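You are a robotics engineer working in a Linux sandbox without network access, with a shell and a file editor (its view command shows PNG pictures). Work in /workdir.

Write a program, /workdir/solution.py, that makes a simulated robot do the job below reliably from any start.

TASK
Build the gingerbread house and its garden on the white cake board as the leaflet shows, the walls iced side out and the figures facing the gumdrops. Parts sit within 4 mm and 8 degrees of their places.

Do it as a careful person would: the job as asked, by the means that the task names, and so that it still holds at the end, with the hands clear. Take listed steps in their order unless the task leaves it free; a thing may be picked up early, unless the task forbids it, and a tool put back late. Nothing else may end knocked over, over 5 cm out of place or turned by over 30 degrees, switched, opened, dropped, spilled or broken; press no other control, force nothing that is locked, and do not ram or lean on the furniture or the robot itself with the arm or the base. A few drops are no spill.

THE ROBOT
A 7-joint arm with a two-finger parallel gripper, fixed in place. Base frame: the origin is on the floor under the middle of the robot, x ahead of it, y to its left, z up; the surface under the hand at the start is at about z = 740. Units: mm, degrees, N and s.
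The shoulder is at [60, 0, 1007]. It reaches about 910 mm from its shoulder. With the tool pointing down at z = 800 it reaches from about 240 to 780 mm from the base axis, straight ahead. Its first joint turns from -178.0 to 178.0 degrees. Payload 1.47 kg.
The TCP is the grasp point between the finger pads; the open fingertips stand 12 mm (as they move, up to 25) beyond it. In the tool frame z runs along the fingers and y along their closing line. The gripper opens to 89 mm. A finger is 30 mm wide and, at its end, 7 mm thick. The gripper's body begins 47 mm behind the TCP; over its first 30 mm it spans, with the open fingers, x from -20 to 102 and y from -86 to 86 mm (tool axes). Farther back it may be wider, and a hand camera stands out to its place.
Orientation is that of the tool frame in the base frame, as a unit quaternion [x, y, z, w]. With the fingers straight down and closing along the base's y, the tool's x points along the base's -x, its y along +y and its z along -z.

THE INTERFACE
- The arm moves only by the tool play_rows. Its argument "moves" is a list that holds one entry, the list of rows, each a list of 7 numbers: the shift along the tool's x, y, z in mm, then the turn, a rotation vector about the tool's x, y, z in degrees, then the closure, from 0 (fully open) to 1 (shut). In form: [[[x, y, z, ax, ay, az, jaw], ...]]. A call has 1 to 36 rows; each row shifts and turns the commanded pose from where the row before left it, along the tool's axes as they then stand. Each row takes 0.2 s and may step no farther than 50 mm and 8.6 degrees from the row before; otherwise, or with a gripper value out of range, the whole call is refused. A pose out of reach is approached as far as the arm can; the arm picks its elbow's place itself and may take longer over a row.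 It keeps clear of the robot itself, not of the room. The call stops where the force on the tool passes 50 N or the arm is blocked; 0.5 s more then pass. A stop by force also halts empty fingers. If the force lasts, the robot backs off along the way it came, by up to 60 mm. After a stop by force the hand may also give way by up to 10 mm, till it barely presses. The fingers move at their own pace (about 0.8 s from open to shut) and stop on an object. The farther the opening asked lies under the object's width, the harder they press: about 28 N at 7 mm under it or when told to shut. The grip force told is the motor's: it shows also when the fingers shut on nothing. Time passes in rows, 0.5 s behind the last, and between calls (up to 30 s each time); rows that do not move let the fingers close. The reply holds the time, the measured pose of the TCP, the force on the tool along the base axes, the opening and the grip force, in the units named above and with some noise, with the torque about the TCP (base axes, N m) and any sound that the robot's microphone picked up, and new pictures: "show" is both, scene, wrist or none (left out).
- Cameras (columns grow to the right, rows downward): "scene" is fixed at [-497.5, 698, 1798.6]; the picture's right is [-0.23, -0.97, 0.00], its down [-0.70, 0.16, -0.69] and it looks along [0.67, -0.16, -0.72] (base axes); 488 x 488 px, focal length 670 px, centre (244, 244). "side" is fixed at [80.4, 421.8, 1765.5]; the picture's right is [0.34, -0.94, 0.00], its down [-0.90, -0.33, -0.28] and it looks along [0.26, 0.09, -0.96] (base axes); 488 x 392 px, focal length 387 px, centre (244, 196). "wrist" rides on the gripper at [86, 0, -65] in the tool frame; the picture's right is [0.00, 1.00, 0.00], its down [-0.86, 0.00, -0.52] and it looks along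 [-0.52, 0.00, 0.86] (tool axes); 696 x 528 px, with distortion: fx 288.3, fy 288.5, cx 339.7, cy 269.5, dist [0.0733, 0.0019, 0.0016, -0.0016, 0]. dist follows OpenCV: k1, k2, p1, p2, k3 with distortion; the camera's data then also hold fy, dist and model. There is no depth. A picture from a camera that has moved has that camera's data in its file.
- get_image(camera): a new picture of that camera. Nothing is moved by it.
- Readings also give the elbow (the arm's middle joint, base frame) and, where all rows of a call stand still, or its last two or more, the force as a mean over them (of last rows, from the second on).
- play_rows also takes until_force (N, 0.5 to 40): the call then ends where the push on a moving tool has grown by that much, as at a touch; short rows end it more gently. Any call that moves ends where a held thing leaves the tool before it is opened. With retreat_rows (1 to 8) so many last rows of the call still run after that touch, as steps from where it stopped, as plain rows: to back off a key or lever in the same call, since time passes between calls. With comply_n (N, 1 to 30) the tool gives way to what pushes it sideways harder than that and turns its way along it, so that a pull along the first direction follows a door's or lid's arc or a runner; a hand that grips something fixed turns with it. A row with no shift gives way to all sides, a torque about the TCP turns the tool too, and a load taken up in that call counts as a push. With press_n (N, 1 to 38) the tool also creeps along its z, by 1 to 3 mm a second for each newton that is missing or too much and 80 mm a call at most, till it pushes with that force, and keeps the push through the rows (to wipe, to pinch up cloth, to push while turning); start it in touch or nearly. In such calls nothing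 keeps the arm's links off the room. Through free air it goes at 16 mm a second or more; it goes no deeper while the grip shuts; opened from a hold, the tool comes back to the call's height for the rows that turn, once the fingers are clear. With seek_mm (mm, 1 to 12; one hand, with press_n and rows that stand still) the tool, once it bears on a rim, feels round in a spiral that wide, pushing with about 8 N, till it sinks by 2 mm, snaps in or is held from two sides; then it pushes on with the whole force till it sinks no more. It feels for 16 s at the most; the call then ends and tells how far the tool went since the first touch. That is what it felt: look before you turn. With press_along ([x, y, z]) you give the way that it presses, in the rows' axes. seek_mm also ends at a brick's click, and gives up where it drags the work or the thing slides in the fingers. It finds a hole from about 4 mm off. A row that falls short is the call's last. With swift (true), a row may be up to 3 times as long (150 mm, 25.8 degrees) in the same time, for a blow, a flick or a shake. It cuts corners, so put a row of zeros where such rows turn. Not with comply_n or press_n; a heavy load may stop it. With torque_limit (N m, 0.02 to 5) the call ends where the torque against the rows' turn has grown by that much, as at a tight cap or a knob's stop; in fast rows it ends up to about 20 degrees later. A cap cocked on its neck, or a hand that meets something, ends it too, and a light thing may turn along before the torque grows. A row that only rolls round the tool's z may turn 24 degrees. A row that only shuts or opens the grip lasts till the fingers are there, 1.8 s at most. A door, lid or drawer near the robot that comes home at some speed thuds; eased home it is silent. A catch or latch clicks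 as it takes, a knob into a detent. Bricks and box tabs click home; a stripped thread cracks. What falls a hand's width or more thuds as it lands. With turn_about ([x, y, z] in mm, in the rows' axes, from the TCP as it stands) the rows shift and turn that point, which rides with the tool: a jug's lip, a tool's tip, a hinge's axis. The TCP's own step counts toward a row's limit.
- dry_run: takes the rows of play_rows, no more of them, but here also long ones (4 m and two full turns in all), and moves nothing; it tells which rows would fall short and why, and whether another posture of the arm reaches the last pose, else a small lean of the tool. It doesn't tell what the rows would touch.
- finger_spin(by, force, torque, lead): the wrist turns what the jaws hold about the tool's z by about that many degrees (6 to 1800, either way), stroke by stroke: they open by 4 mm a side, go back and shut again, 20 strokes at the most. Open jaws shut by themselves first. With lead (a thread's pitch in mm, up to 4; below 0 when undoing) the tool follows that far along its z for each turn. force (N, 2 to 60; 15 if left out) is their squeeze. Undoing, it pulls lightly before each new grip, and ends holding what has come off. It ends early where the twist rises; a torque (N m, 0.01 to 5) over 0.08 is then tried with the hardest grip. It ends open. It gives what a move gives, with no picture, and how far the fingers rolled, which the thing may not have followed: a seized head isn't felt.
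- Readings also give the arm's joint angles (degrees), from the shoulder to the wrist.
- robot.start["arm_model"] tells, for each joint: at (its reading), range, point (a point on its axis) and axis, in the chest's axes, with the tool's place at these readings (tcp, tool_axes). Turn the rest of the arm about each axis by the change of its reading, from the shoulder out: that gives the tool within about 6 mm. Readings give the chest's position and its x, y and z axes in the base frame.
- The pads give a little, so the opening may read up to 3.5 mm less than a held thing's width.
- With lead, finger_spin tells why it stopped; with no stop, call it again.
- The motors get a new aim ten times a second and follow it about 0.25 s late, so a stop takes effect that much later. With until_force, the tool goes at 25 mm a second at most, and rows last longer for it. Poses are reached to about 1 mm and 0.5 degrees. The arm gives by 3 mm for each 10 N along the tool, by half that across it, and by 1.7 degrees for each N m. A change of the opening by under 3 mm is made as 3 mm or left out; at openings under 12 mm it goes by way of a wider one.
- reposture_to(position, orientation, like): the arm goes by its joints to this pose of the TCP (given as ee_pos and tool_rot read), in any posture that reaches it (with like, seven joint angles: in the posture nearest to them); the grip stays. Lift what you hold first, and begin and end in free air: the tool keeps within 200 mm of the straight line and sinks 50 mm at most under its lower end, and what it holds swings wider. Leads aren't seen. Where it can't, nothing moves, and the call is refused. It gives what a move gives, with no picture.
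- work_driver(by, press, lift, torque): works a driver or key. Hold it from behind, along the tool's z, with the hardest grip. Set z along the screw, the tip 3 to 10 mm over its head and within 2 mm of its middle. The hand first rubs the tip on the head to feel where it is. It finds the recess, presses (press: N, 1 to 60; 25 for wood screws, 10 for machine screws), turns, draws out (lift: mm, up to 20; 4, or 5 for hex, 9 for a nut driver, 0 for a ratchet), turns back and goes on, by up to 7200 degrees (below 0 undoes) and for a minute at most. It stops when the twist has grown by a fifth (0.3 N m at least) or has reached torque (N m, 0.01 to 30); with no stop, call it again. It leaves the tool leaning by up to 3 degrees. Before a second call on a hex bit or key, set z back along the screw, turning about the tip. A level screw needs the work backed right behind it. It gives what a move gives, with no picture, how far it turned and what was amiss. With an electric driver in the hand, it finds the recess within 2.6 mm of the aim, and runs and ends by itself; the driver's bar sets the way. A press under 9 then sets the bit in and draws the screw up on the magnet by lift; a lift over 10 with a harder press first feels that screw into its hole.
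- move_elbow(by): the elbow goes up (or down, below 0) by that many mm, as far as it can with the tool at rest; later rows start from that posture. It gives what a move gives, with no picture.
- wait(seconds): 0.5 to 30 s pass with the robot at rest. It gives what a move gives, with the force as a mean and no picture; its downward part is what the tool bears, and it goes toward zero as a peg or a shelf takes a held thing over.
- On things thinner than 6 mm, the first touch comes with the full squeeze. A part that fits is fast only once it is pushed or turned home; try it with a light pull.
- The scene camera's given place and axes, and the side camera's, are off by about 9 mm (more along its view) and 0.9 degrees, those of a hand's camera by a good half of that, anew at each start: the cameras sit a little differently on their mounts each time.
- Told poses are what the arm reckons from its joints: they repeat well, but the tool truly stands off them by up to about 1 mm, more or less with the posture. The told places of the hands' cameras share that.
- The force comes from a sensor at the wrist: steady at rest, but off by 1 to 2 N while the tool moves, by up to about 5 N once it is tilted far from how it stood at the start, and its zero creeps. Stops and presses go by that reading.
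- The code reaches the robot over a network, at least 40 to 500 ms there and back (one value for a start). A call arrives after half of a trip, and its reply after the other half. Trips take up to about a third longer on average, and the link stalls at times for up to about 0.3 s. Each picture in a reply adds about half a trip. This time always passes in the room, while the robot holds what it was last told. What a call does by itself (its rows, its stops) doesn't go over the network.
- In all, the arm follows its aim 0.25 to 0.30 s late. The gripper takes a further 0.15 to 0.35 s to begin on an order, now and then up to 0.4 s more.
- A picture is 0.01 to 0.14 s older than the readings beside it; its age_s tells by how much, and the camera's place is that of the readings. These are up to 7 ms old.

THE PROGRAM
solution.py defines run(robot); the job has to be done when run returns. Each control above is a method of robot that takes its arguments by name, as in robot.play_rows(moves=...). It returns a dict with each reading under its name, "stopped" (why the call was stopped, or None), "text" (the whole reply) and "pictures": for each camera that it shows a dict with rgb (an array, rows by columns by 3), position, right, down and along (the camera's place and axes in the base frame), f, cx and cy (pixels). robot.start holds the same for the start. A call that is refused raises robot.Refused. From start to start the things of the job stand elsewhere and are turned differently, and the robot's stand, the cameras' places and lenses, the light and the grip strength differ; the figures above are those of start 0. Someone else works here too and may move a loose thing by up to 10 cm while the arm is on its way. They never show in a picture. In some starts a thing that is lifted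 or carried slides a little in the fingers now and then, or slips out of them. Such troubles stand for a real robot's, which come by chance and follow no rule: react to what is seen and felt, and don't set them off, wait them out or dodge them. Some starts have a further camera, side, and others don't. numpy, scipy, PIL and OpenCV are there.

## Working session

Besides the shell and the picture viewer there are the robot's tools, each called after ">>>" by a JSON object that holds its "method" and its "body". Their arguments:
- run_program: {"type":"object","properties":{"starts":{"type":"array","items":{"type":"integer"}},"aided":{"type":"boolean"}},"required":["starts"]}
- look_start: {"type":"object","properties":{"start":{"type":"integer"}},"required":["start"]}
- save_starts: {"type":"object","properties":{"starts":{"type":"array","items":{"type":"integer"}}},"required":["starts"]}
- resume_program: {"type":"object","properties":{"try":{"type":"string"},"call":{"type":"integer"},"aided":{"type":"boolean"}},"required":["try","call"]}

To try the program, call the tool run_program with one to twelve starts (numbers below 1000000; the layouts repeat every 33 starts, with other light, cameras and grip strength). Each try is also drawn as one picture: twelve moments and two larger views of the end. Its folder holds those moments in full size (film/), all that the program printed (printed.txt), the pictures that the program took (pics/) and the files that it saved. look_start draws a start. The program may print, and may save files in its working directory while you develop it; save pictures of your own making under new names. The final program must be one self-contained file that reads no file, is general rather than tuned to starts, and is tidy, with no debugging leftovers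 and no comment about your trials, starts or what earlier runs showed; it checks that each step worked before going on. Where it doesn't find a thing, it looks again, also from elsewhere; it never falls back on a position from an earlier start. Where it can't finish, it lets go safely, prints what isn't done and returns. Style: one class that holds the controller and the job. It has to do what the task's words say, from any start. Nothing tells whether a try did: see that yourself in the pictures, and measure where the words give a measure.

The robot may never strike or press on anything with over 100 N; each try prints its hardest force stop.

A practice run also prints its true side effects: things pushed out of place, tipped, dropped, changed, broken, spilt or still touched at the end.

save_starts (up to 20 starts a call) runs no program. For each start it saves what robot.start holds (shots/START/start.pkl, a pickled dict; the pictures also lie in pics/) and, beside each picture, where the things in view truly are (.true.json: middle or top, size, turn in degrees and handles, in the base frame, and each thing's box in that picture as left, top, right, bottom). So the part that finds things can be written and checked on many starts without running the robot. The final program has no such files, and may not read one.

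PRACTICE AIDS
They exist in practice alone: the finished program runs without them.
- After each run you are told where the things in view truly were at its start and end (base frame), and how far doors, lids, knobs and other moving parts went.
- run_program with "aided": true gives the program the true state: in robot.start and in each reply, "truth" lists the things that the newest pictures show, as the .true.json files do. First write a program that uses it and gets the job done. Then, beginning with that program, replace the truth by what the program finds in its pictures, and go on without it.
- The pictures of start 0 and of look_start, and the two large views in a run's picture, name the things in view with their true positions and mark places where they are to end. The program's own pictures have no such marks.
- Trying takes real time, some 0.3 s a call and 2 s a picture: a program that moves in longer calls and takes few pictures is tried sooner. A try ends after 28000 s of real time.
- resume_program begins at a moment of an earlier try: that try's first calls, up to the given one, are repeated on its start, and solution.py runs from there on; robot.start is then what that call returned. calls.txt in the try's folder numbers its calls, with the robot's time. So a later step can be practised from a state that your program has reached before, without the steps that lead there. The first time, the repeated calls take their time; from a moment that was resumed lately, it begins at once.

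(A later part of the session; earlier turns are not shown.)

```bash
    def place(self, thing):
        _, target = self.choose_target(thing, inv(self.hold))
        if target is None:
            raise RuntimeError("the hand can't get to its place")
        stand = self.board if target.last else self.tray
        seat = inv(stand.pose) @ target.pose @ pose(y=1.2 * (thing.kind == "slab"))
        up = (stand.pose @ seat)[:3, 2] if thing.kind == "slab" else UP
        self.log("  place", thing.name, target.last, "side", wrap(side_of(target.pose @ inv(self.hold)) - bearing(self.board.pose[:3, 0])), "tilt", angle((target.pose @ inv(self.hold))[:3, 2], -UP), "room", self.clearance(target.pose @ inv(self.hold), 25))  #D
        # A wall passes down between the gables askew, where it has more room.
        entry = pose(rz=22 * (thing.shape is WALL))
        for _ in range(3):
            if thing.shape is WALL:
                self.travel(stand.pose @ seat @ pose(z=100) @ entry @ inv(self.hold))
                view = self.snap()
            else:
                view = self.view_from(pose(*(22 * up)) @ stand.pose @ seat @ inv(self.hold))
            steady = self.check_hold(view)
            if not self.refresh(stand, [view]) and target.last:
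                self.relocate(stand)
            elif steady:
                break
        T = stand.pose @ seat
        if thing.shape is WALL:
            if not self.bring(T @ pose(z=15) @ entry, step=3, until_force=1.5):
                self.bring(T @ pose(z=100) @ entry, step=10)
                raise RuntimeError("it caught on the way down")
            self.bring(T @ pose(z=14), rest=2, show="wrist")
            view = self.view("wrist", self.reply["pictures"]["wrist"])
            self.check_hold(view)
            self.refresh(stand, [view])
            T = stand.pose @ seat
        if thing.kind in ("biscuit", "post"):
            self.insert(T)
        else:
            self.lay(T, up)
        self.let_go(T)
        if target.last:
            thing.on = self.board
            self.put(thing, self.board.pose @ thing.goal)
            thing.done = self.in_place(thing, [self.view("wrist", self.reply["pictures"]["wrist"])])

    def let_go(self, T):
        thing, self.held = self.held, None
        self.put(thing, T)
        self.set_gap(self.opening(thing, inv(self.hold)))
        self.move(self.backed_off(thing, self.aim), step=12, rest=2, show="wrist")

    def in_place(self, thing, views):
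        """Whether the thing sits well within the allowance, going by these views and one more."""
        goal, middle = self.board.pose @ thing.goal, self.middle(thing)
        across = self.aim[:3, 1] * np.sign(self.aim[:3, 1] @ (middle - carry(self.board.pose, PEAK[:3, 3]) + unit(self.shoulder - middle)))
        views = views + [self.look(middle, 115 + 0.6 * thing.shape.radius, UP + across, earlier=views, thing=thing)]
        self.refresh(self.board, views)
        goal = self.board.pose @ thing.goal
        T, score = self.fit(thing, views, np.sign(HANDLING[thing.kind].slack) * (4, 4, 4, 6, 6, 6), goal, 10)
        off = inv(goal) @ T
        shift, turn = norm(carry(off, thing.shape.middle) - thing.shape.middle), norm(spin(off))
        self.log("  CHECK", thing.name, off[:3, 3], spin(off), score)  #D
        if score < 0.35:
            self.put(thing, None)
            thing.on = None
            return False
        self.put(thing, T)
        return shift < 3 and turn < 6.5

    # ------------------------------------------------------------ the job

    def assemble(self, thing):
        for attempt in range(8):
            self.log("==", thing.name, attempt)  #D
            if self.held is None:
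                self.pick(thing)
            if self.held is not None:
                self.place(thing)
            if thing.done:
                return

    def build(self):
        self.gap = 30
        self.find_stands([self.find_board()])
        self.floor = self.table + 60
        self.calibrate()
        self.relocate(self.rack)
        self.map_loose_parts()
        for part in self.parts:
            self.assemble(part)


def run(robot):
    b = Builder(robot)
    try:
        b.build()
    finally:
        b.dump()
EOF
cat > t13.py <<'EOF'
"""offline planning with true poses"""
exec(open('rep.py').read())
Builder.log=lambda s,*a: out.append(a)
for i in map(int,sys.argv[1:]) if len(sys.argv)>1 else range(33):
    st=pickle.load(open(f'shots/{i}/start.pkl','rb')); b=Builder(Record(start=st)); b.floor=740; out=[]
    TT=dev.truth(i); g=lambda n:[t for t in TT if n in t['name']]
    P=lambda t,z: pose(*t['centre'][:2],z,rz=t['yaw'])
    b.put(b.board,P(g('board')[0],756)); b.put(b.rack,P(g('back gable')[0],756)@pose(42,-105))
    s=g('long')[0]; yaw=s['yaw']-90; yaw+=180*(abs(wrap(yaw-g('board')[0]['yaw']))>90); b.put(b.tray,pose(*s['centre'][:2],756,rz=yaw)@pose(40,71))
    b.put(b.leaflet,b.board.pose@pose(175,170,-16))
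    for p,t in zip([p for p in b.parts if p.kind=='slab'],g('slab')): b.put(p,P(t,756))
    line=[]; t0=time.time()
    for p in b.parts[:15]:
        try:
            G=b.choose_grasp(p); a=out[-1]; c,t=b.choose_target(p,G)
            if a[2]>4.5: line.append(f"{p.name} {a[2]:.1f} tilt {a[6]:.0f} span {a[8]:.0f}/{b.posture(t.pose@G).span:.0f} room {b.clearance(t.pose@G,22,(p,)):.0f}")
        except RuntimeError as e: line.append(p.name+' FAIL')
        b.put(p,b.board.pose@p.goal)
    print(i,round(time.time()-t0,1),line)
EOF
timeout 550 python t13.py
```

```text
0 5.0 ['back gable FAIL', 'left roof slab FAIL', 'front right post 5.2 tilt 15 span 606/392 room 7']
1 3.6 ['front left post 7.3 tilt 30 span 520/238 room 2', 'front right post 5.5 tilt 30 span 547/246 room 5']
2 4.1 ['front left post 5.6 tilt 30 span 496/269 room 5', 'front right post 7.1 tilt 15 span 590/242 room 7']
3 4.3 ['back gable 8.3 tilt 45 span 638/606 room 25', 'front left post 5.5 tilt 15 span 595/368 room 8', 'front right post 6.6 tilt 15 span 606/354 room 7']
4 4.5 ['back gable 8.0 tilt 30 span 636/618 room 25', 'front left post 4.9 tilt 15 span 600/397 room 8', 'front right post 5.8 tilt 15 span 607/383 room 7']
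5 4.4 ['front left post 6.8 tilt 15 span 584/300 room 2', 'front right post 7.3 tilt 15 span 588/291 room 2']
6 4.0 ['front left post 6.7 tilt 30 span 439/228 room 5', 'front right post 7.5 tilt 15 span 558/223 room 2']
7 4.3 ['back gable 9.2 tilt 45 span 638/614 room 25', 'front left post 4.8 tilt 15 span 575/369 room 8', 'front right post 5.7 tilt 30 span 564/337 room 9']
8 4.4 ['front left post 4.9 tilt 15 span 569/368 room 8', 'front right post 5.7 tilt 15 span 592/344 room 7']
9 4.8 ['front left post 5.6 tilt 15 span 582/350 room 8', 'front right post 6.4 tilt 15 span 587/333 room 7']
10 4.3 ['back gable 8.1 tilt 30 span 636/618 room 25', 'front left post 4.9 tilt 15 span 594/397 room 8', 'front right post 5.9 tilt 15 span 604/383 room 7']
11 4.4 ['front left post 5.5 tilt 15 span 582/350 room 8', 'front right post 6.4 tilt 15 span 587/333 room 7']
12 4.2 ['back gable 4.9 tilt 30 span 620/605 room 25', 'front left post 5.7 tilt 15 span 601/385 room 8', 'front right post 8.3 tilt 30 span 605/383 room 1']
13 4.6 ['front left post 7.0 tilt 15 span 580/295 room 2', 'front right post 7.1 tilt 15 span 599/291 room 2']
14 4.5 ['front left post 6.8 tilt 15 span 545/300 room 2', 'front right post 7.2 tilt 15 span 596/291 room 2']
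15 4.2 ['front left post 5.7 tilt 30 span 464/291 room 5', 'front right post 6.9 tilt 15 span 564/268 room 7']
16 4.4 ['front left post 7.5 tilt 15 span 562/290 room 2', 'front right post 6.7 tilt 15 span 598/302 room 2']
17 4.4 ['front left post 7.5 tilt 15 span 581/290 room 2', 'front right post 6.7 tilt 15 span 600/302 room 2']
18 4.7 ['back gable FAIL', 'left roof slab FAIL', 'front right post 5.1 tilt 15 span 606/392 room 7']
19 4.4 ['front left post 4.8 tilt 30 span 384/261 room 5', 'front right post 5.4 tilt 30 span 417/218 room 9']
20 4.5 ['front left post 6.1 tilt 30 span 575/302 room 6', 'front right post 7.0 tilt 15 span 590/284 room 7']
21 4.3 ['front left post 5.7 tilt 30 span 442/291 room 5', 'front right post 6.9 tilt 15 span 559/268 room 7']
22 4.4 ['front left post 5.7 tilt 30 span 472/291 room 5', 'front right post 6.9 tilt 15 span 564/268 room 7']
23 4.4 ['front left post 5.1 tilt 30 span 475/355 room 5', 'front right post 5.7 tilt 15 span 595/329 room 7']
24 4.4 ['back gable 4.7 tilt 30 span 620/586 room 25', 'front left post 5.8 tilt 15 span 604/366 room 8', 'front right post 7.7 tilt 15 span 623/358 room 8']
25 4.7 ['front left post 6.2 tilt 15 span 579/337 room 8', 'front right post 6.7 tilt 15 span 600/331 room 8']
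26 4.4 ['front left post 7.5 tilt 15 span 575/291 room 2', 'front right post 6.7 tilt 15 span 592/302 room 2']
27 4.1 ['front left post 6.1 tilt 15 span 601/380 room 8', 'front right post 7.4 tilt 30 span 606/373 room 6']
28 4.9 ['front left post 5.6 tilt 15 span 565/350 room 8', 'front right post 6.5 tilt 15 span 604/333 room 7']
29 4.6 ['front left post 6.8 tilt 15 span 574/300 room 2', 'front right post 7.2 tilt 15 span 594/291 room 2']
30 3.5 ['back gable 6.6 tilt 35 span 630/607 room 25', 'front left post 5.0 tilt 15 span 603/379 room 8', 'front right post FAIL']
31 4.8 ['front left post 5.6 tilt 30 span 525/274 room 6', 'front right post 6.9 tilt 30 span 488/244 room 9']
32 4.0 ['back gable 4.7 tilt 30 span 620/584 room 25', 'front left post 6.0 tilt 15 span 597/365 room 8', 'front right post 6.6 tilt 15 span 611/364 room 8']
```

```bash
cd /workdir && ls && wc -l src/*.py && cat build.py && cat src/a_core.py
```

```text
base.py
build.py
dev.py
fit.py
he6.npy
inspect2.py
inspect_starts.py
pics
rep.py
runs
shots
show.py
solution.py
src
start0
t1.py
t10.py
t11.py
t12.py
t13.py
t2.py
t3.py
t4.py
t5.py
t6.py
t7.py
t8.py
t9.py
v
  418 src/a_core.py
  384 src/b_ctl.py
  462 src/c_job.py
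   34 src/x_survey.py
   16 src/z_debug.py
 1314 total
import sys,re
job=sys.argv[1]; final=len(sys.argv)>2
s=''.join(open(f'src/{n}.py').read() for n in ('a_core','b_ctl',job)+(() if final else ('z_debug',)))
if final: s=''.join(l for l in s.splitlines(True) if not l.rstrip().endswith('#D'))
open('solution.py','w').write(s); compile(s,'s','exec'); print(len(s.splitlines()),'lines')
"""Builds the gingerbread house and its garden on the cake board, as the leaflet shows.

Every thing on the table has a small solid model. The models are fitted to the edges in the hand
camera's pictures, and they tell what is hidden from view and where the hand may go.
Poses are 4 x 4 matrices. Units: mm, degrees, N.
"""
import functools
import itertools
from types import SimpleNamespace as Record

import cv2
import numpy as np
from numpy.linalg import inv, norm
from scipy.spatial import ConvexHull
from scipy.spatial.transform import Rotation

UP = np.array([0.0, 0.0, 1.0])
FLAT = (9, 9, 0, 0, 0, 5)      # the slack of a fit for a thing that lies flat


# ---------------------------------------------------------------- poses

def pose(x=0.0, y=0.0, z=0.0, rx=0.0, ry=0.0, rz=0.0):
    """The pose with this shift and this rotation vector."""
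    T = np.eye(4)
    T[:3, :3] = cv2.Rodrigues(np.radians([rx, ry, rz], dtype=float))[0]
    T[:3, 3] = x, y, z
    return T


def spin(T):
    """The rotation vector of a pose."""
    return np.degrees(Rotation.from_matrix(T[:3, :3]).as_rotvec())


def at(point, T):
    """The pose T, brought to this point without turning it."""
    T = T.copy()
    T[:3, 3] = point
    return T


def carry(T, points):
    return np.asarray(points) @ T[:3, :3].T + T[:3, 3]


def unit(v):
    return v / np.maximum(norm(v, axis=-1, keepdims=True), 1e-9)


def angle(a, b):
    return np.degrees(np.arccos(np.clip(np.sum(unit(a) * unit(b), axis=-1), -1, 1)))


def swing(a, b):
    """The shortest turn that takes the direction a to the direction b."""
    return pose(0, 0, 0, *(unit(np.cross(a, b)) * angle(a, b)))


def bearing(v):
    return np.degrees(np.arctan2(v[1], v[0]))


def wrap(degrees):
    return (degrees + 180) % 360 - 180


def downward(side, pitch=0.0, roll=0.0):
    """Fingers down with the camera toward the bearing `side`; pitch raises the camera."""
    return pose(rz=side) @ pose(rx=180) @ pose(ry=pitch) @ pose(rx=roll)


def level(T):
    """The pose T, set upright."""
    return at(T[:3, 3], swing(T[:3, 2], UP) @ T)


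# ---------------------------------------------------------------- shapes
# An edge sample is five vectors: point, tangent, outward direction, and the two faces' normals.

def samples(starts, ends, outward, first, second, spacing):
    rows = []
    for a, b, *rest in zip(*(np.reshape(v, (-1, 3)) for v in (starts, ends, outward, first, second))):
        count = max(1, int(norm(b - a) / spacing))
        rows += [[a + (b - a) * (k + 0.5) / count, unit(b - a), *rest] for k in range(count)]
    return np.array(rows)


def loft(rings, spacing=2.0):
    """The edge samples of a solid given as a stack of counter-clockwise rings."""
    ahead = np.roll(rings, -1, axis=1)
    sides = unit(np.cross((ahead - rings)[:-1] + (ahead - rings)[1:], rings[1:] - rings[:-1]))
    cap = np.broadcast_to(unit(rings[-1].mean(0) - rings[0].mean(0)), rings[:1].shape)
    faces = np.concatenate([-cap, sides, cap])
    return np.concatenate([samples(a, b, unit(m + n), m, n, spacing) for a, b, m, n in (
        (rings, ahead, faces[:-1], faces[1:]), (rings[:-1], rings[1:], np.roll(sides, 1, axis=1), sides))])


def rim(outline, sign=1, spacing=4.0):
    """The edge samples of a top face's outline (of a hole in it with sign -1): they always show."""
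    ahead = np.roll(outline, -1, axis=0)
    up = np.broadcast_to(UP, outline.shape)
    return samples(outline, ahead, sign * unit(np.cross(ahead - outline, UP)), up, -up, spacing)


def rectangle(x, y, width, depth, z=0.0):
    return np.array([(x + i * width / 2, y + j * depth / 2, z) for i, j in ((-1, -1), (1, -1), (1, 1), (-1, 1))])


def circle(x, y, radius, z=0.0, count=28):
    a = np.arange(count) * 2 * np.pi / count
    return np.stack([x + radius * np.cos(a), y + radius * np.sin(a), np.full(count, z)], axis=1)


def block(width, depth, bottom, top, x=0.0, y=0.0):
    return np.array([rectangle(x, y, width, depth, z) for z in (bottom, top)])


def lathe(*profile):
    return np.array([circle(0, 0, radius, z) for radius, z in profile])


def cutout(*half):
    """A symmetric biscuit that stands in the x-z plane with its iced side toward -y."""
    outline = list(half) + [(-x, z) for x, z in reversed(half) if x > 0.01]
    return np.array([[(x, y, z) for x, z in outline] for y in (3.5, -3.5)], dtype=float)


def arc(x, z, radius, first, last):
    return [(x + radius * np.cos(a), z + radius * np.sin(a)) for a in np.radians(np.arange(first, last + 1, 15))]


def planes(points):
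    """The faces of the convex hull, as rows (normal, offset)."""
    faces = ConvexHull(np.reshape(points, (-1, 3))).equations
    return faces[np.unique(faces.round(3) + 0.0, axis=0, return_index=True)[1]]


def shape(kind, paint, solids, edges=None):
    corners = np.concatenate([s.reshape(-1, 3) for s in solids])
    middle = (corners.min(0) + corners.max(0)) / 2
    return Record(kind=kind, paint=paint, solids=solids, corners=corners, middle=middle,
                  radius=norm(corners - middle, axis=1).max(),
                  hulls=[planes(s[:, ::2] if s.shape[1] == 28 else s) for s in solids],
                  edges=np.concatenate([loft(s) for s in solids]) if edges is None else edges)


def base(paint, width, depth, holes=(), extras=()):
    """A 16 mm plate with its origin in the middle of its top face."""
    edges = np.concatenate([rim(rectangle(0, 0, width, depth)), *holes])
    return shape("base", paint, [block(width, depth, -16, 0), *extras], edges)


def biscuit(*half):
    return shape("biscuit", "ginger", [cutout(*half)])


def mirrored(*places):
    return [(sign * x, y) for x, y in places for sign in (-1, 1)]


BOARD = base("white", 260, 220, [
    rim(rectangle(0, 40, 111, 108), -1, 3), rim(rectangle(0, 40, 95, 92), 1, 3),
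    *(rim(rectangle(x, y, 27, 8), -1, 2.5) for x, y in mirrored((103, 25), (92, -50))),
    *(rim(circle(x, y, 6.45, count=16), -1) for x, y in mirrored((36, -52), (110, 88))),
    *(rim(circle(x, -90, 10.2, count=16), -1) for x in range(-100, 101, 50))])
RACK = base("wood", 250, 270)
TRAY = base("wood", 250, 270, extras=[block(10, 24, 0, 12, x, -71) for x in (-80, 0)])
LEAFLET_FACE = np.array([(-210, 0, 0), (210, 0, 0), (210, 158, 253), (-210, 158, 253)], dtype=float)
LEAFLET = shape("leaflet", "wood", [np.array([LEAFLET_FACE, LEAFLET_FACE * (1, 0, 0) + (0, 160, 0)])],
                rim(LEAFLET_FACE, spacing=6.0))
GABLE = biscuit((55, 0), (55, 49.5), (70, 57), (76, 64), (69.3, 69.6), (63.5, 62.7), (0, 116))
WALL = biscuit((45.5, 0), (45.5, 66))
TREE = biscuit((13, 0), (13, 20), (24, 20), (11, 39), (18, 39), (7, 57), (12, 57), (0, 80))
MAN = biscuit((13, 0), (13, 15), (17.5, 15), (12, 35), (23, 35), (23, 45), (6, 47), *arc(0, 57, 10.3, -45, 90))
SNOWMAN = biscuit((13, 0), (13, 14), *arc(0, 28.5, 19.5, -30, 60), *arc(0, 56, 12, -45, 90))
SLAB = shape("slab", "ginger", [block(128, 82, 0, 6), lathe((11, 6), (11, 20), (6, 23))], loft(block(128, 82, 0, 6)))
POST = shape("post", "candy", [lathe((5.2, 0), (6, 1), (6, 59), (5.2, 60))])
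RIDGE = shape("ridge", "candy", [lathe((5.2, -60), (6, -59), (6, 59), (5.2, 60))[..., [2, 0, 1]]])
GUMDROP = shape("gumdrop", None, [lathe((8.5, -9.5), (9.5, -8), (9.2, 1.5), (7.8, 7), (5.5, 10.5))])
SCALLOPS = np.array([(x, y - 10 * abs(np.sin(np.pi * x / 20)), 6.7) for x in range(-60, 61, 2) for y in (-22, -5, 12, 29)])

# Colours as (log red/green, log blue/green), with the board taken as white.
PAINTS = {"ginger": (0.56, -0.8), "red": (1.05, -0.06), "yellow": (0.17, -1.2), "green": (-0.7, -0.63),
          "orange": (0.6, -0.92), "purple": (0.45, 0.7)}

# The leaflet's steps: each part's name and shape, the stand and seat that hold it, and its place on the board.
PEAK = pose(0, 40, 106)
STEPS = [
    ("door gable", GABLE, "rack", pose(-42, 35, -10), pose(0, -10, -10)),
    ("back gable", GABLE, "rack", pose(-42, 105, -10), pose(0, 90, -10, rz=180)),
    ("left wall", WALL, "rack", pose(64, -35, -10), pose(-51.5, 40, -10, rz=-90)),
    ("right wall", WALL, "rack", pose(-64, -35, -10), pose(51.5, 40, -10, rz=90)),
    ("right roof slab", SLAB, None, None, PEAK @ pose(rz=90) @ pose(rx=40) @ pose(y=-41.9)),
    ("left roof slab", SLAB, None, None, PEAK @ pose(rz=-90) @ pose(rx=40) @ pose(y=-41.9)),
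    ("ridge stick", RIDGE, "tray", pose(-40, -71, 12), PEAK @ pose(z=7.9, rz=90)),
    ("back left post", POST, "tray", pose(95, -39, -11), pose(-110, 88, -10)),
    ("back right post", POST, "tray", pose(95, 9, -11), pose(110, 88, -10)),
    ("front left post", POST, "tray", pose(95, 57, -11), pose(-36, -52, -10)),
    ("front right post", POST, "tray", pose(95, 105, -11), pose(36, -52, -10)),
    ("left tree", TREE, "rack", pose(92, 35, -10), pose(-103, 25, -10)),
    ("right tree", TREE, "rack", pose(92, 105, -10), pose(103, 25, -10)),
    ("man", MAN, "rack", pose(50, -100, -10), pose(-92, -50, -10)),
    ("snowman", SNOWMAN, "rack", pose(-50, -100, -10), pose(92, -50, -10)),
    *((f"{colour} gumdrop", GUMDROP, None, None, pose(50 * k - 100, -90, 6.5))
      for k, colour in enumerate(("red", "yellow", "green", "orange", "purple")))]

# For each kind of part: its width, the opening that holds it softly, the least grip force that will do,
# the opening on the way to it, and the slack of its fit. Openings under 6 mm bring the full squeeze, which
# snaps gingerbread.
HANDLING = {
    "biscuit": Record(width=7, squeeze=6.02, firm=2.2, opening=20, slack=(4, 4, 2, 3, 0.4, 2)),
    "slab": Record(width=22, squeeze=19.2, firm=4.0, opening=34, slack=(6, 6, 4, 4, 4, 6)),
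    "ridge": Record(width=12, squeeze=9.7, firm=4.0, opening=22, slack=(6, 6, 2, 0, 2, 5)),
    "post": Record(width=12, squeeze=9.7, firm=4.0, opening=23, slack=(4, 4, 2, 2, 2, 0)),
    "gumdrop": Record(width=18.5, squeeze=16.2, firm=3.0, opening=27, slack=(4, 4, 4, 25, 25, 0))}


# ---------------------------------------------------------------- the hand

OPEN = 88.8
LENS = np.array([86.0, 0.0, -65.0])


def fingertip(gap):
    """How far the fingertips stand beyond the tool point at this opening."""
    return 12 - 42.04 + np.sqrt(55.0 ** 2 - (35.465 - (OPEN - gap) / 2) ** 2)


def skin(corners, spacing):
    """Points all over the convex hull of these corners."""
    points = []
    for a, b, c in corners[ConvexHull(corners).simplices]:
        n = int(max(norm(a - b), norm(b - c), norm(c - a)) / spacing) + 1
        i, j = np.triu_indices(n + 1)
        points.append(a + np.outer(i, b - a) / n + np.outer(j - i, c - a) / n)
    points = np.concatenate(points)
    keep = np.unique(np.round(points / spacing * 1.3), axis=0, return_index=True)[1]
    return np.concatenate([corners, points[keep]])


@functools.lru_cache(maxsize=None)
def gripper(gap):
    """The hand at this opening, in the tool frame: the fingers' hulls, and points (x, y, z, slack) on all of it."""
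    pad, tip = gap / 2, fingertip(gap)
    finger = [(pad, tip), (pad + 7, tip), (pad + 35, tip - 57), (pad + 30, tip - 70), (pad, tip - 50)]
    links = [(pad + 4, tip - 42), (pad + 36, tip - 58), (pad + 34, tip - 70), (48, -92), (12, -76)]
    near = [np.array([(x, sign * y, z) for y, z in outline for x in (-half, half)])
            for outline, half in ((finger, 16), (links, 20)) for sign in (-1, 1)]
    far = [np.concatenate([rectangle(0, 0, 44, 60, -52), *block(76, 104, -160, -95)]),
           block(30, 36, -128, -86, x=-48), block(32, 44, -108, -68, x=94),
           np.concatenate([rectangle(35, 0, 4, 30, -115), rectangle(35, 0, 4, 30, -135), *block(4, 30, -108, -90, x=85)]),
           lathe((48, -300), (48, -160))]
    points = [np.insert(skin(s.reshape(-1, 3), spacing), 3, slack, axis=1)
              for solids, spacing, slack in ((near[:2], 4, 0), (near[2:], 7, 2), (far[:4], 10, 4), (far[4:], 25, 10))
              for s in solids]
    return Record(hulls=[planes(s) for s in near + far[:1]], points=np.concatenate(points))


# ---------------------------------------------------------------- pictures

def project(view, points):
    """Pixels of these points; those behind the camera land far outside the picture."""
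    c = (points - view.pose[:3, 3]) @ view.pose[:3, :3]
    depth = np.maximum(c[..., 2], 1e-3)
    x, y = np.clip(c[..., 0] / depth, -4, 4), np.clip(c[..., 1] / depth, -4, 4)
    k1, k2, p1, p2, k3 = view.dist
    r = x * x + y * y
    gain = 1 + r * (k1 + r * (k2 + r * k3))
    u = x * gain + 2 * p1 * x * y + p2 * (r + 2 * x * x)
    v = y * gain + p1 * (r + 2 * y * y) + 2 * p2 * x * y
    return np.stack([u * view.lens[0, 0] + view.lens[0, 2], v * view.lens[1, 1] + view.lens[1, 2]], axis=-1)


def rays(view, pixels):
    flat = cv2.undistortPoints(np.reshape(pixels, (-1, 1, 2)).astype(float), view.lens, view.dist)[:, 0]
    return unit(np.insert(flat, 2, 1, axis=1) @ view.pose[:3, :3].T)


def read(view, pixels):
    """The colours at a 2-d array of pixels."""
    return cv2.remap(view.rgb, pixels.astype(np.float32), None, cv2.INTER_CUBIC, borderMode=cv2.BORDER_REPLICATE)


def framed(view, pixels, border=6):
    height, width = view.rgb.shape[:2]
    return np.all((pixels > border) & (pixels < (width - border, height - border)), axis=-1)


def chroma(rgb):
    logs = np.log(np.maximum(rgb, 0) + 6)
    return logs[..., ::2] - logs[..., 1:2]


def likeness(rgb, paint):
    """A measure that is higher on a thing of this paint than on what is around it."""
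    if paint in ("white", "wood"):
        return np.log(np.maximum(rgb[..., 2 if paint == "white" else 0], 0) + 6)
    if paint == "candy":
        return np.minimum(chroma(rgb) @ (0.5, 1.5), 0.25)
    a, b = unit(np.array(PAINTS[paint]))
    return np.minimum(chroma(rgb) @ (a, b), norm(PAINTS[paint])) - 1.5 * abs(chroma(rgb) @ (-b, a))


def crosses(starts, ends, faces):
    """Whether each line from a start to its end runs through the convex solid."""
    a = starts @ faces[:, :3].T + faces[:, 3]
    b = ends @ faces[:, :3].T + faces[:, 3]
    share = a / np.where(a == b, 1e-9, a - b)
    enters = np.where(a > 0, np.where(b < 0, share, 2), 0).max(axis=-1)
    leaves = np.where(b > 0, np.where(a < 0, share, -1), 1).min(axis=-1)
    return enters < leaves


def outline(edges, T, view):
    """The edge samples that make up the outline of a thing at the pose T in this view."""
    sight = carry(inv(T), view.pose[:3, 3]) - edges[:, 0]
    return edges[np.sum(sight * edges[:, 3], axis=1) * np.sum(sight * edges[:, 4], axis=1) < 0]


def stencil(view, solids, T):
    """The pixels that these solids cover at the pose T."""
    mask = np.zeros(view.rgb.shape[:2], np.uint8)
    for rings in solids:
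        rings = np.round(8 * project(view, carry(T, rings))).astype(np.int32)
        ahead = np.roll(rings, -1, axis=1)
        for face in [rings[0], rings[-1], *np.stack([rings[:-1], ahead[:-1], ahead[1:], rings[1:]], axis=2).reshape(-1, 4, 2)]:
            cv2.fillPoly(mask, [face], 1, shift=3)
    return mask


def trace(view, edges, T):
    """The pixel of each edge sample, and the outward normal of its edge in the picture."""
    pixels, ahead, away = (project(view, carry(T, edges[:, 0] + 0.2 * edges[:, k] * bool(k))) for k in range(3))
    normal = unit(ahead - pixels)[:, ::-1] * (1, -1)
    return pixels, normal * np.where(np.sum(normal * (away - pixels), axis=1) < 0, -1, 1)[:, None]


def find_edges(view, pixels, normal, paint, reach):
    """Looks up to `reach` pixels along each normal for the edge of a thing: gives its offset and its contrast."""
    along = normal[:, ::-1] * (1, -1)
    steps = np.arange(-reach - 2.5, reach + 2.6, 0.5)
    line = pixels[:, None] + steps[:, None] * normal[:, None]
    colours = np.mean([read(view, line + side * along[:, None]) for side in (-1, 0, 1)], axis=0)
    tone = likeness(colours, paint)
    drop = (tone[:, :-10] + tone[:, 2:-8] - tone[:, 8:-2] - tone[:, 10:]) / 2
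    slope = norm(colours[:, 5:-3] - colours[:, 3:-5], axis=2)
    left, top, right = slope[:, :-2], slope[:, 1:-1], slope[:, 2:]
    merit = np.clip(drop, 0, 0.6) * np.sqrt(top) * ((top >= left) & (top > right))
    index = np.arange(len(pixels)), np.argmax(merit * np.exp(-0.5 * (steps[5:-5] / reach) ** 2), axis=1)
    fraction = 0.25 * (left - right)[index] / np.minimum((left + right - 2 * top)[index], -1e-6)
    return steps[5:-5][index[1]] + fraction, drop[index] * (merit[index] > 0)


def misfit(found, view, T):
    """How many pixels each edge sample of a thing at the pose T lies off the edge that was found for it."""
    return np.sum((project(view, carry(T, found.points)) - found.pixels) * found.normal, axis=1)


def adjust(errors, x, slack, scale):
    """Robust least squares for x, whose entries are held near zero by the standard deviations `slack`."""
    x = x.copy()
    free = np.flatnonzero(slack)
    r = errors(x)
    J = np.stack([(errors(x + 0.02 * np.eye(len(x))[i]) - r) / 0.02 for i in free], axis=1)
    prior, step = 1 / np.square(slack)[free], np.zeros(len(free))
    for width in (2 * scale, scale, scale, scale):
        weights = 0.5 / (1 + ((r + J @ step) / width) ** 2) / max(1.0, width)
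        step = -np.linalg.solve((J.T * weights) @ J + np.diag(prior), (J.T * weights) @ r + prior * x[free])
    x[free] += step
    return x


def cheapest(options, surcharge, limit=400):
    """The best of the (cost, option) pairs once each has had its surcharge added; (inf, None) if none will do."""
    best, least = None, np.inf
    for cost, option in sorted(options, key=lambda pair: pair[0]):
        if cost >= least or (limit <= 0 and best is not None):
            break
        limit -= 1
        total = cost + surcharge(option)
        if total < least:
            best, least = option, total
    return least, best


def leg(start, end, twist, step=40.0, turn=7.5):
    """The poses from start to end; the hand rolls by `twist` on the way."""
    lean, other = (spin(swing(-UP, T[:3, 2])) for T in (start, end))
    first = side_of(start)
    count = int(max(norm((end - start)[:3, 3]) / step, np.hypot(twist, norm(other - lean)) / turn)) + 1
    return [pose(*(start + t * (end - start))[:3, 3], *(lean + t * (other - lean))) @ downward(first + t * twist)
            for t in np.arange(1, count + 1) / count]


def side_of(T):
    """The bearing of the hand's camera, with the hand's lean taken out."""
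    return bearing((swing(T[:3, 2], -UP) @ T)[:3, 0])


def blobs(view, paint, mask=0):
    """The patches of this paint in a picture: middle pixel, area and how round each is."""
    tone = likeness(cv2.GaussianBlur(view.rgb, (0, 0), 0.8), paint)
    patch = ((tone > 0.62 * norm(PAINTS[paint])) & (mask == 0)).astype(np.uint8)
    found = []
    for contour in cv2.findContours(cv2.morphologyEx(patch, cv2.MORPH_OPEN, np.ones((3, 3))),
                                    cv2.RETR_EXTERNAL, cv2.CHAIN_APPROX_NONE)[0]:
        m = cv2.moments(cv2.convexHull(contour))
        if m["m00"] > 20:
            found.append((np.array([m["m10"], m["m01"]]) / m["m00"], m["m00"],
                          cv2.contourArea(contour) / (np.pi * cv2.minEnclosingCircle(contour)[1] ** 2)))
    return found


def meeting_point(lines, near):
    """The point nearest to the lines (origin, direction); `near` settles what they leave open."""
    across = [np.eye(3) - np.outer(direction, direction) for _, direction in lines]
    return np.linalg.solve(sum(across) + 0.01 * np.eye(3), sum(M @ line[0] for M, line in zip(across, lines)) + 0.01 * near)
```

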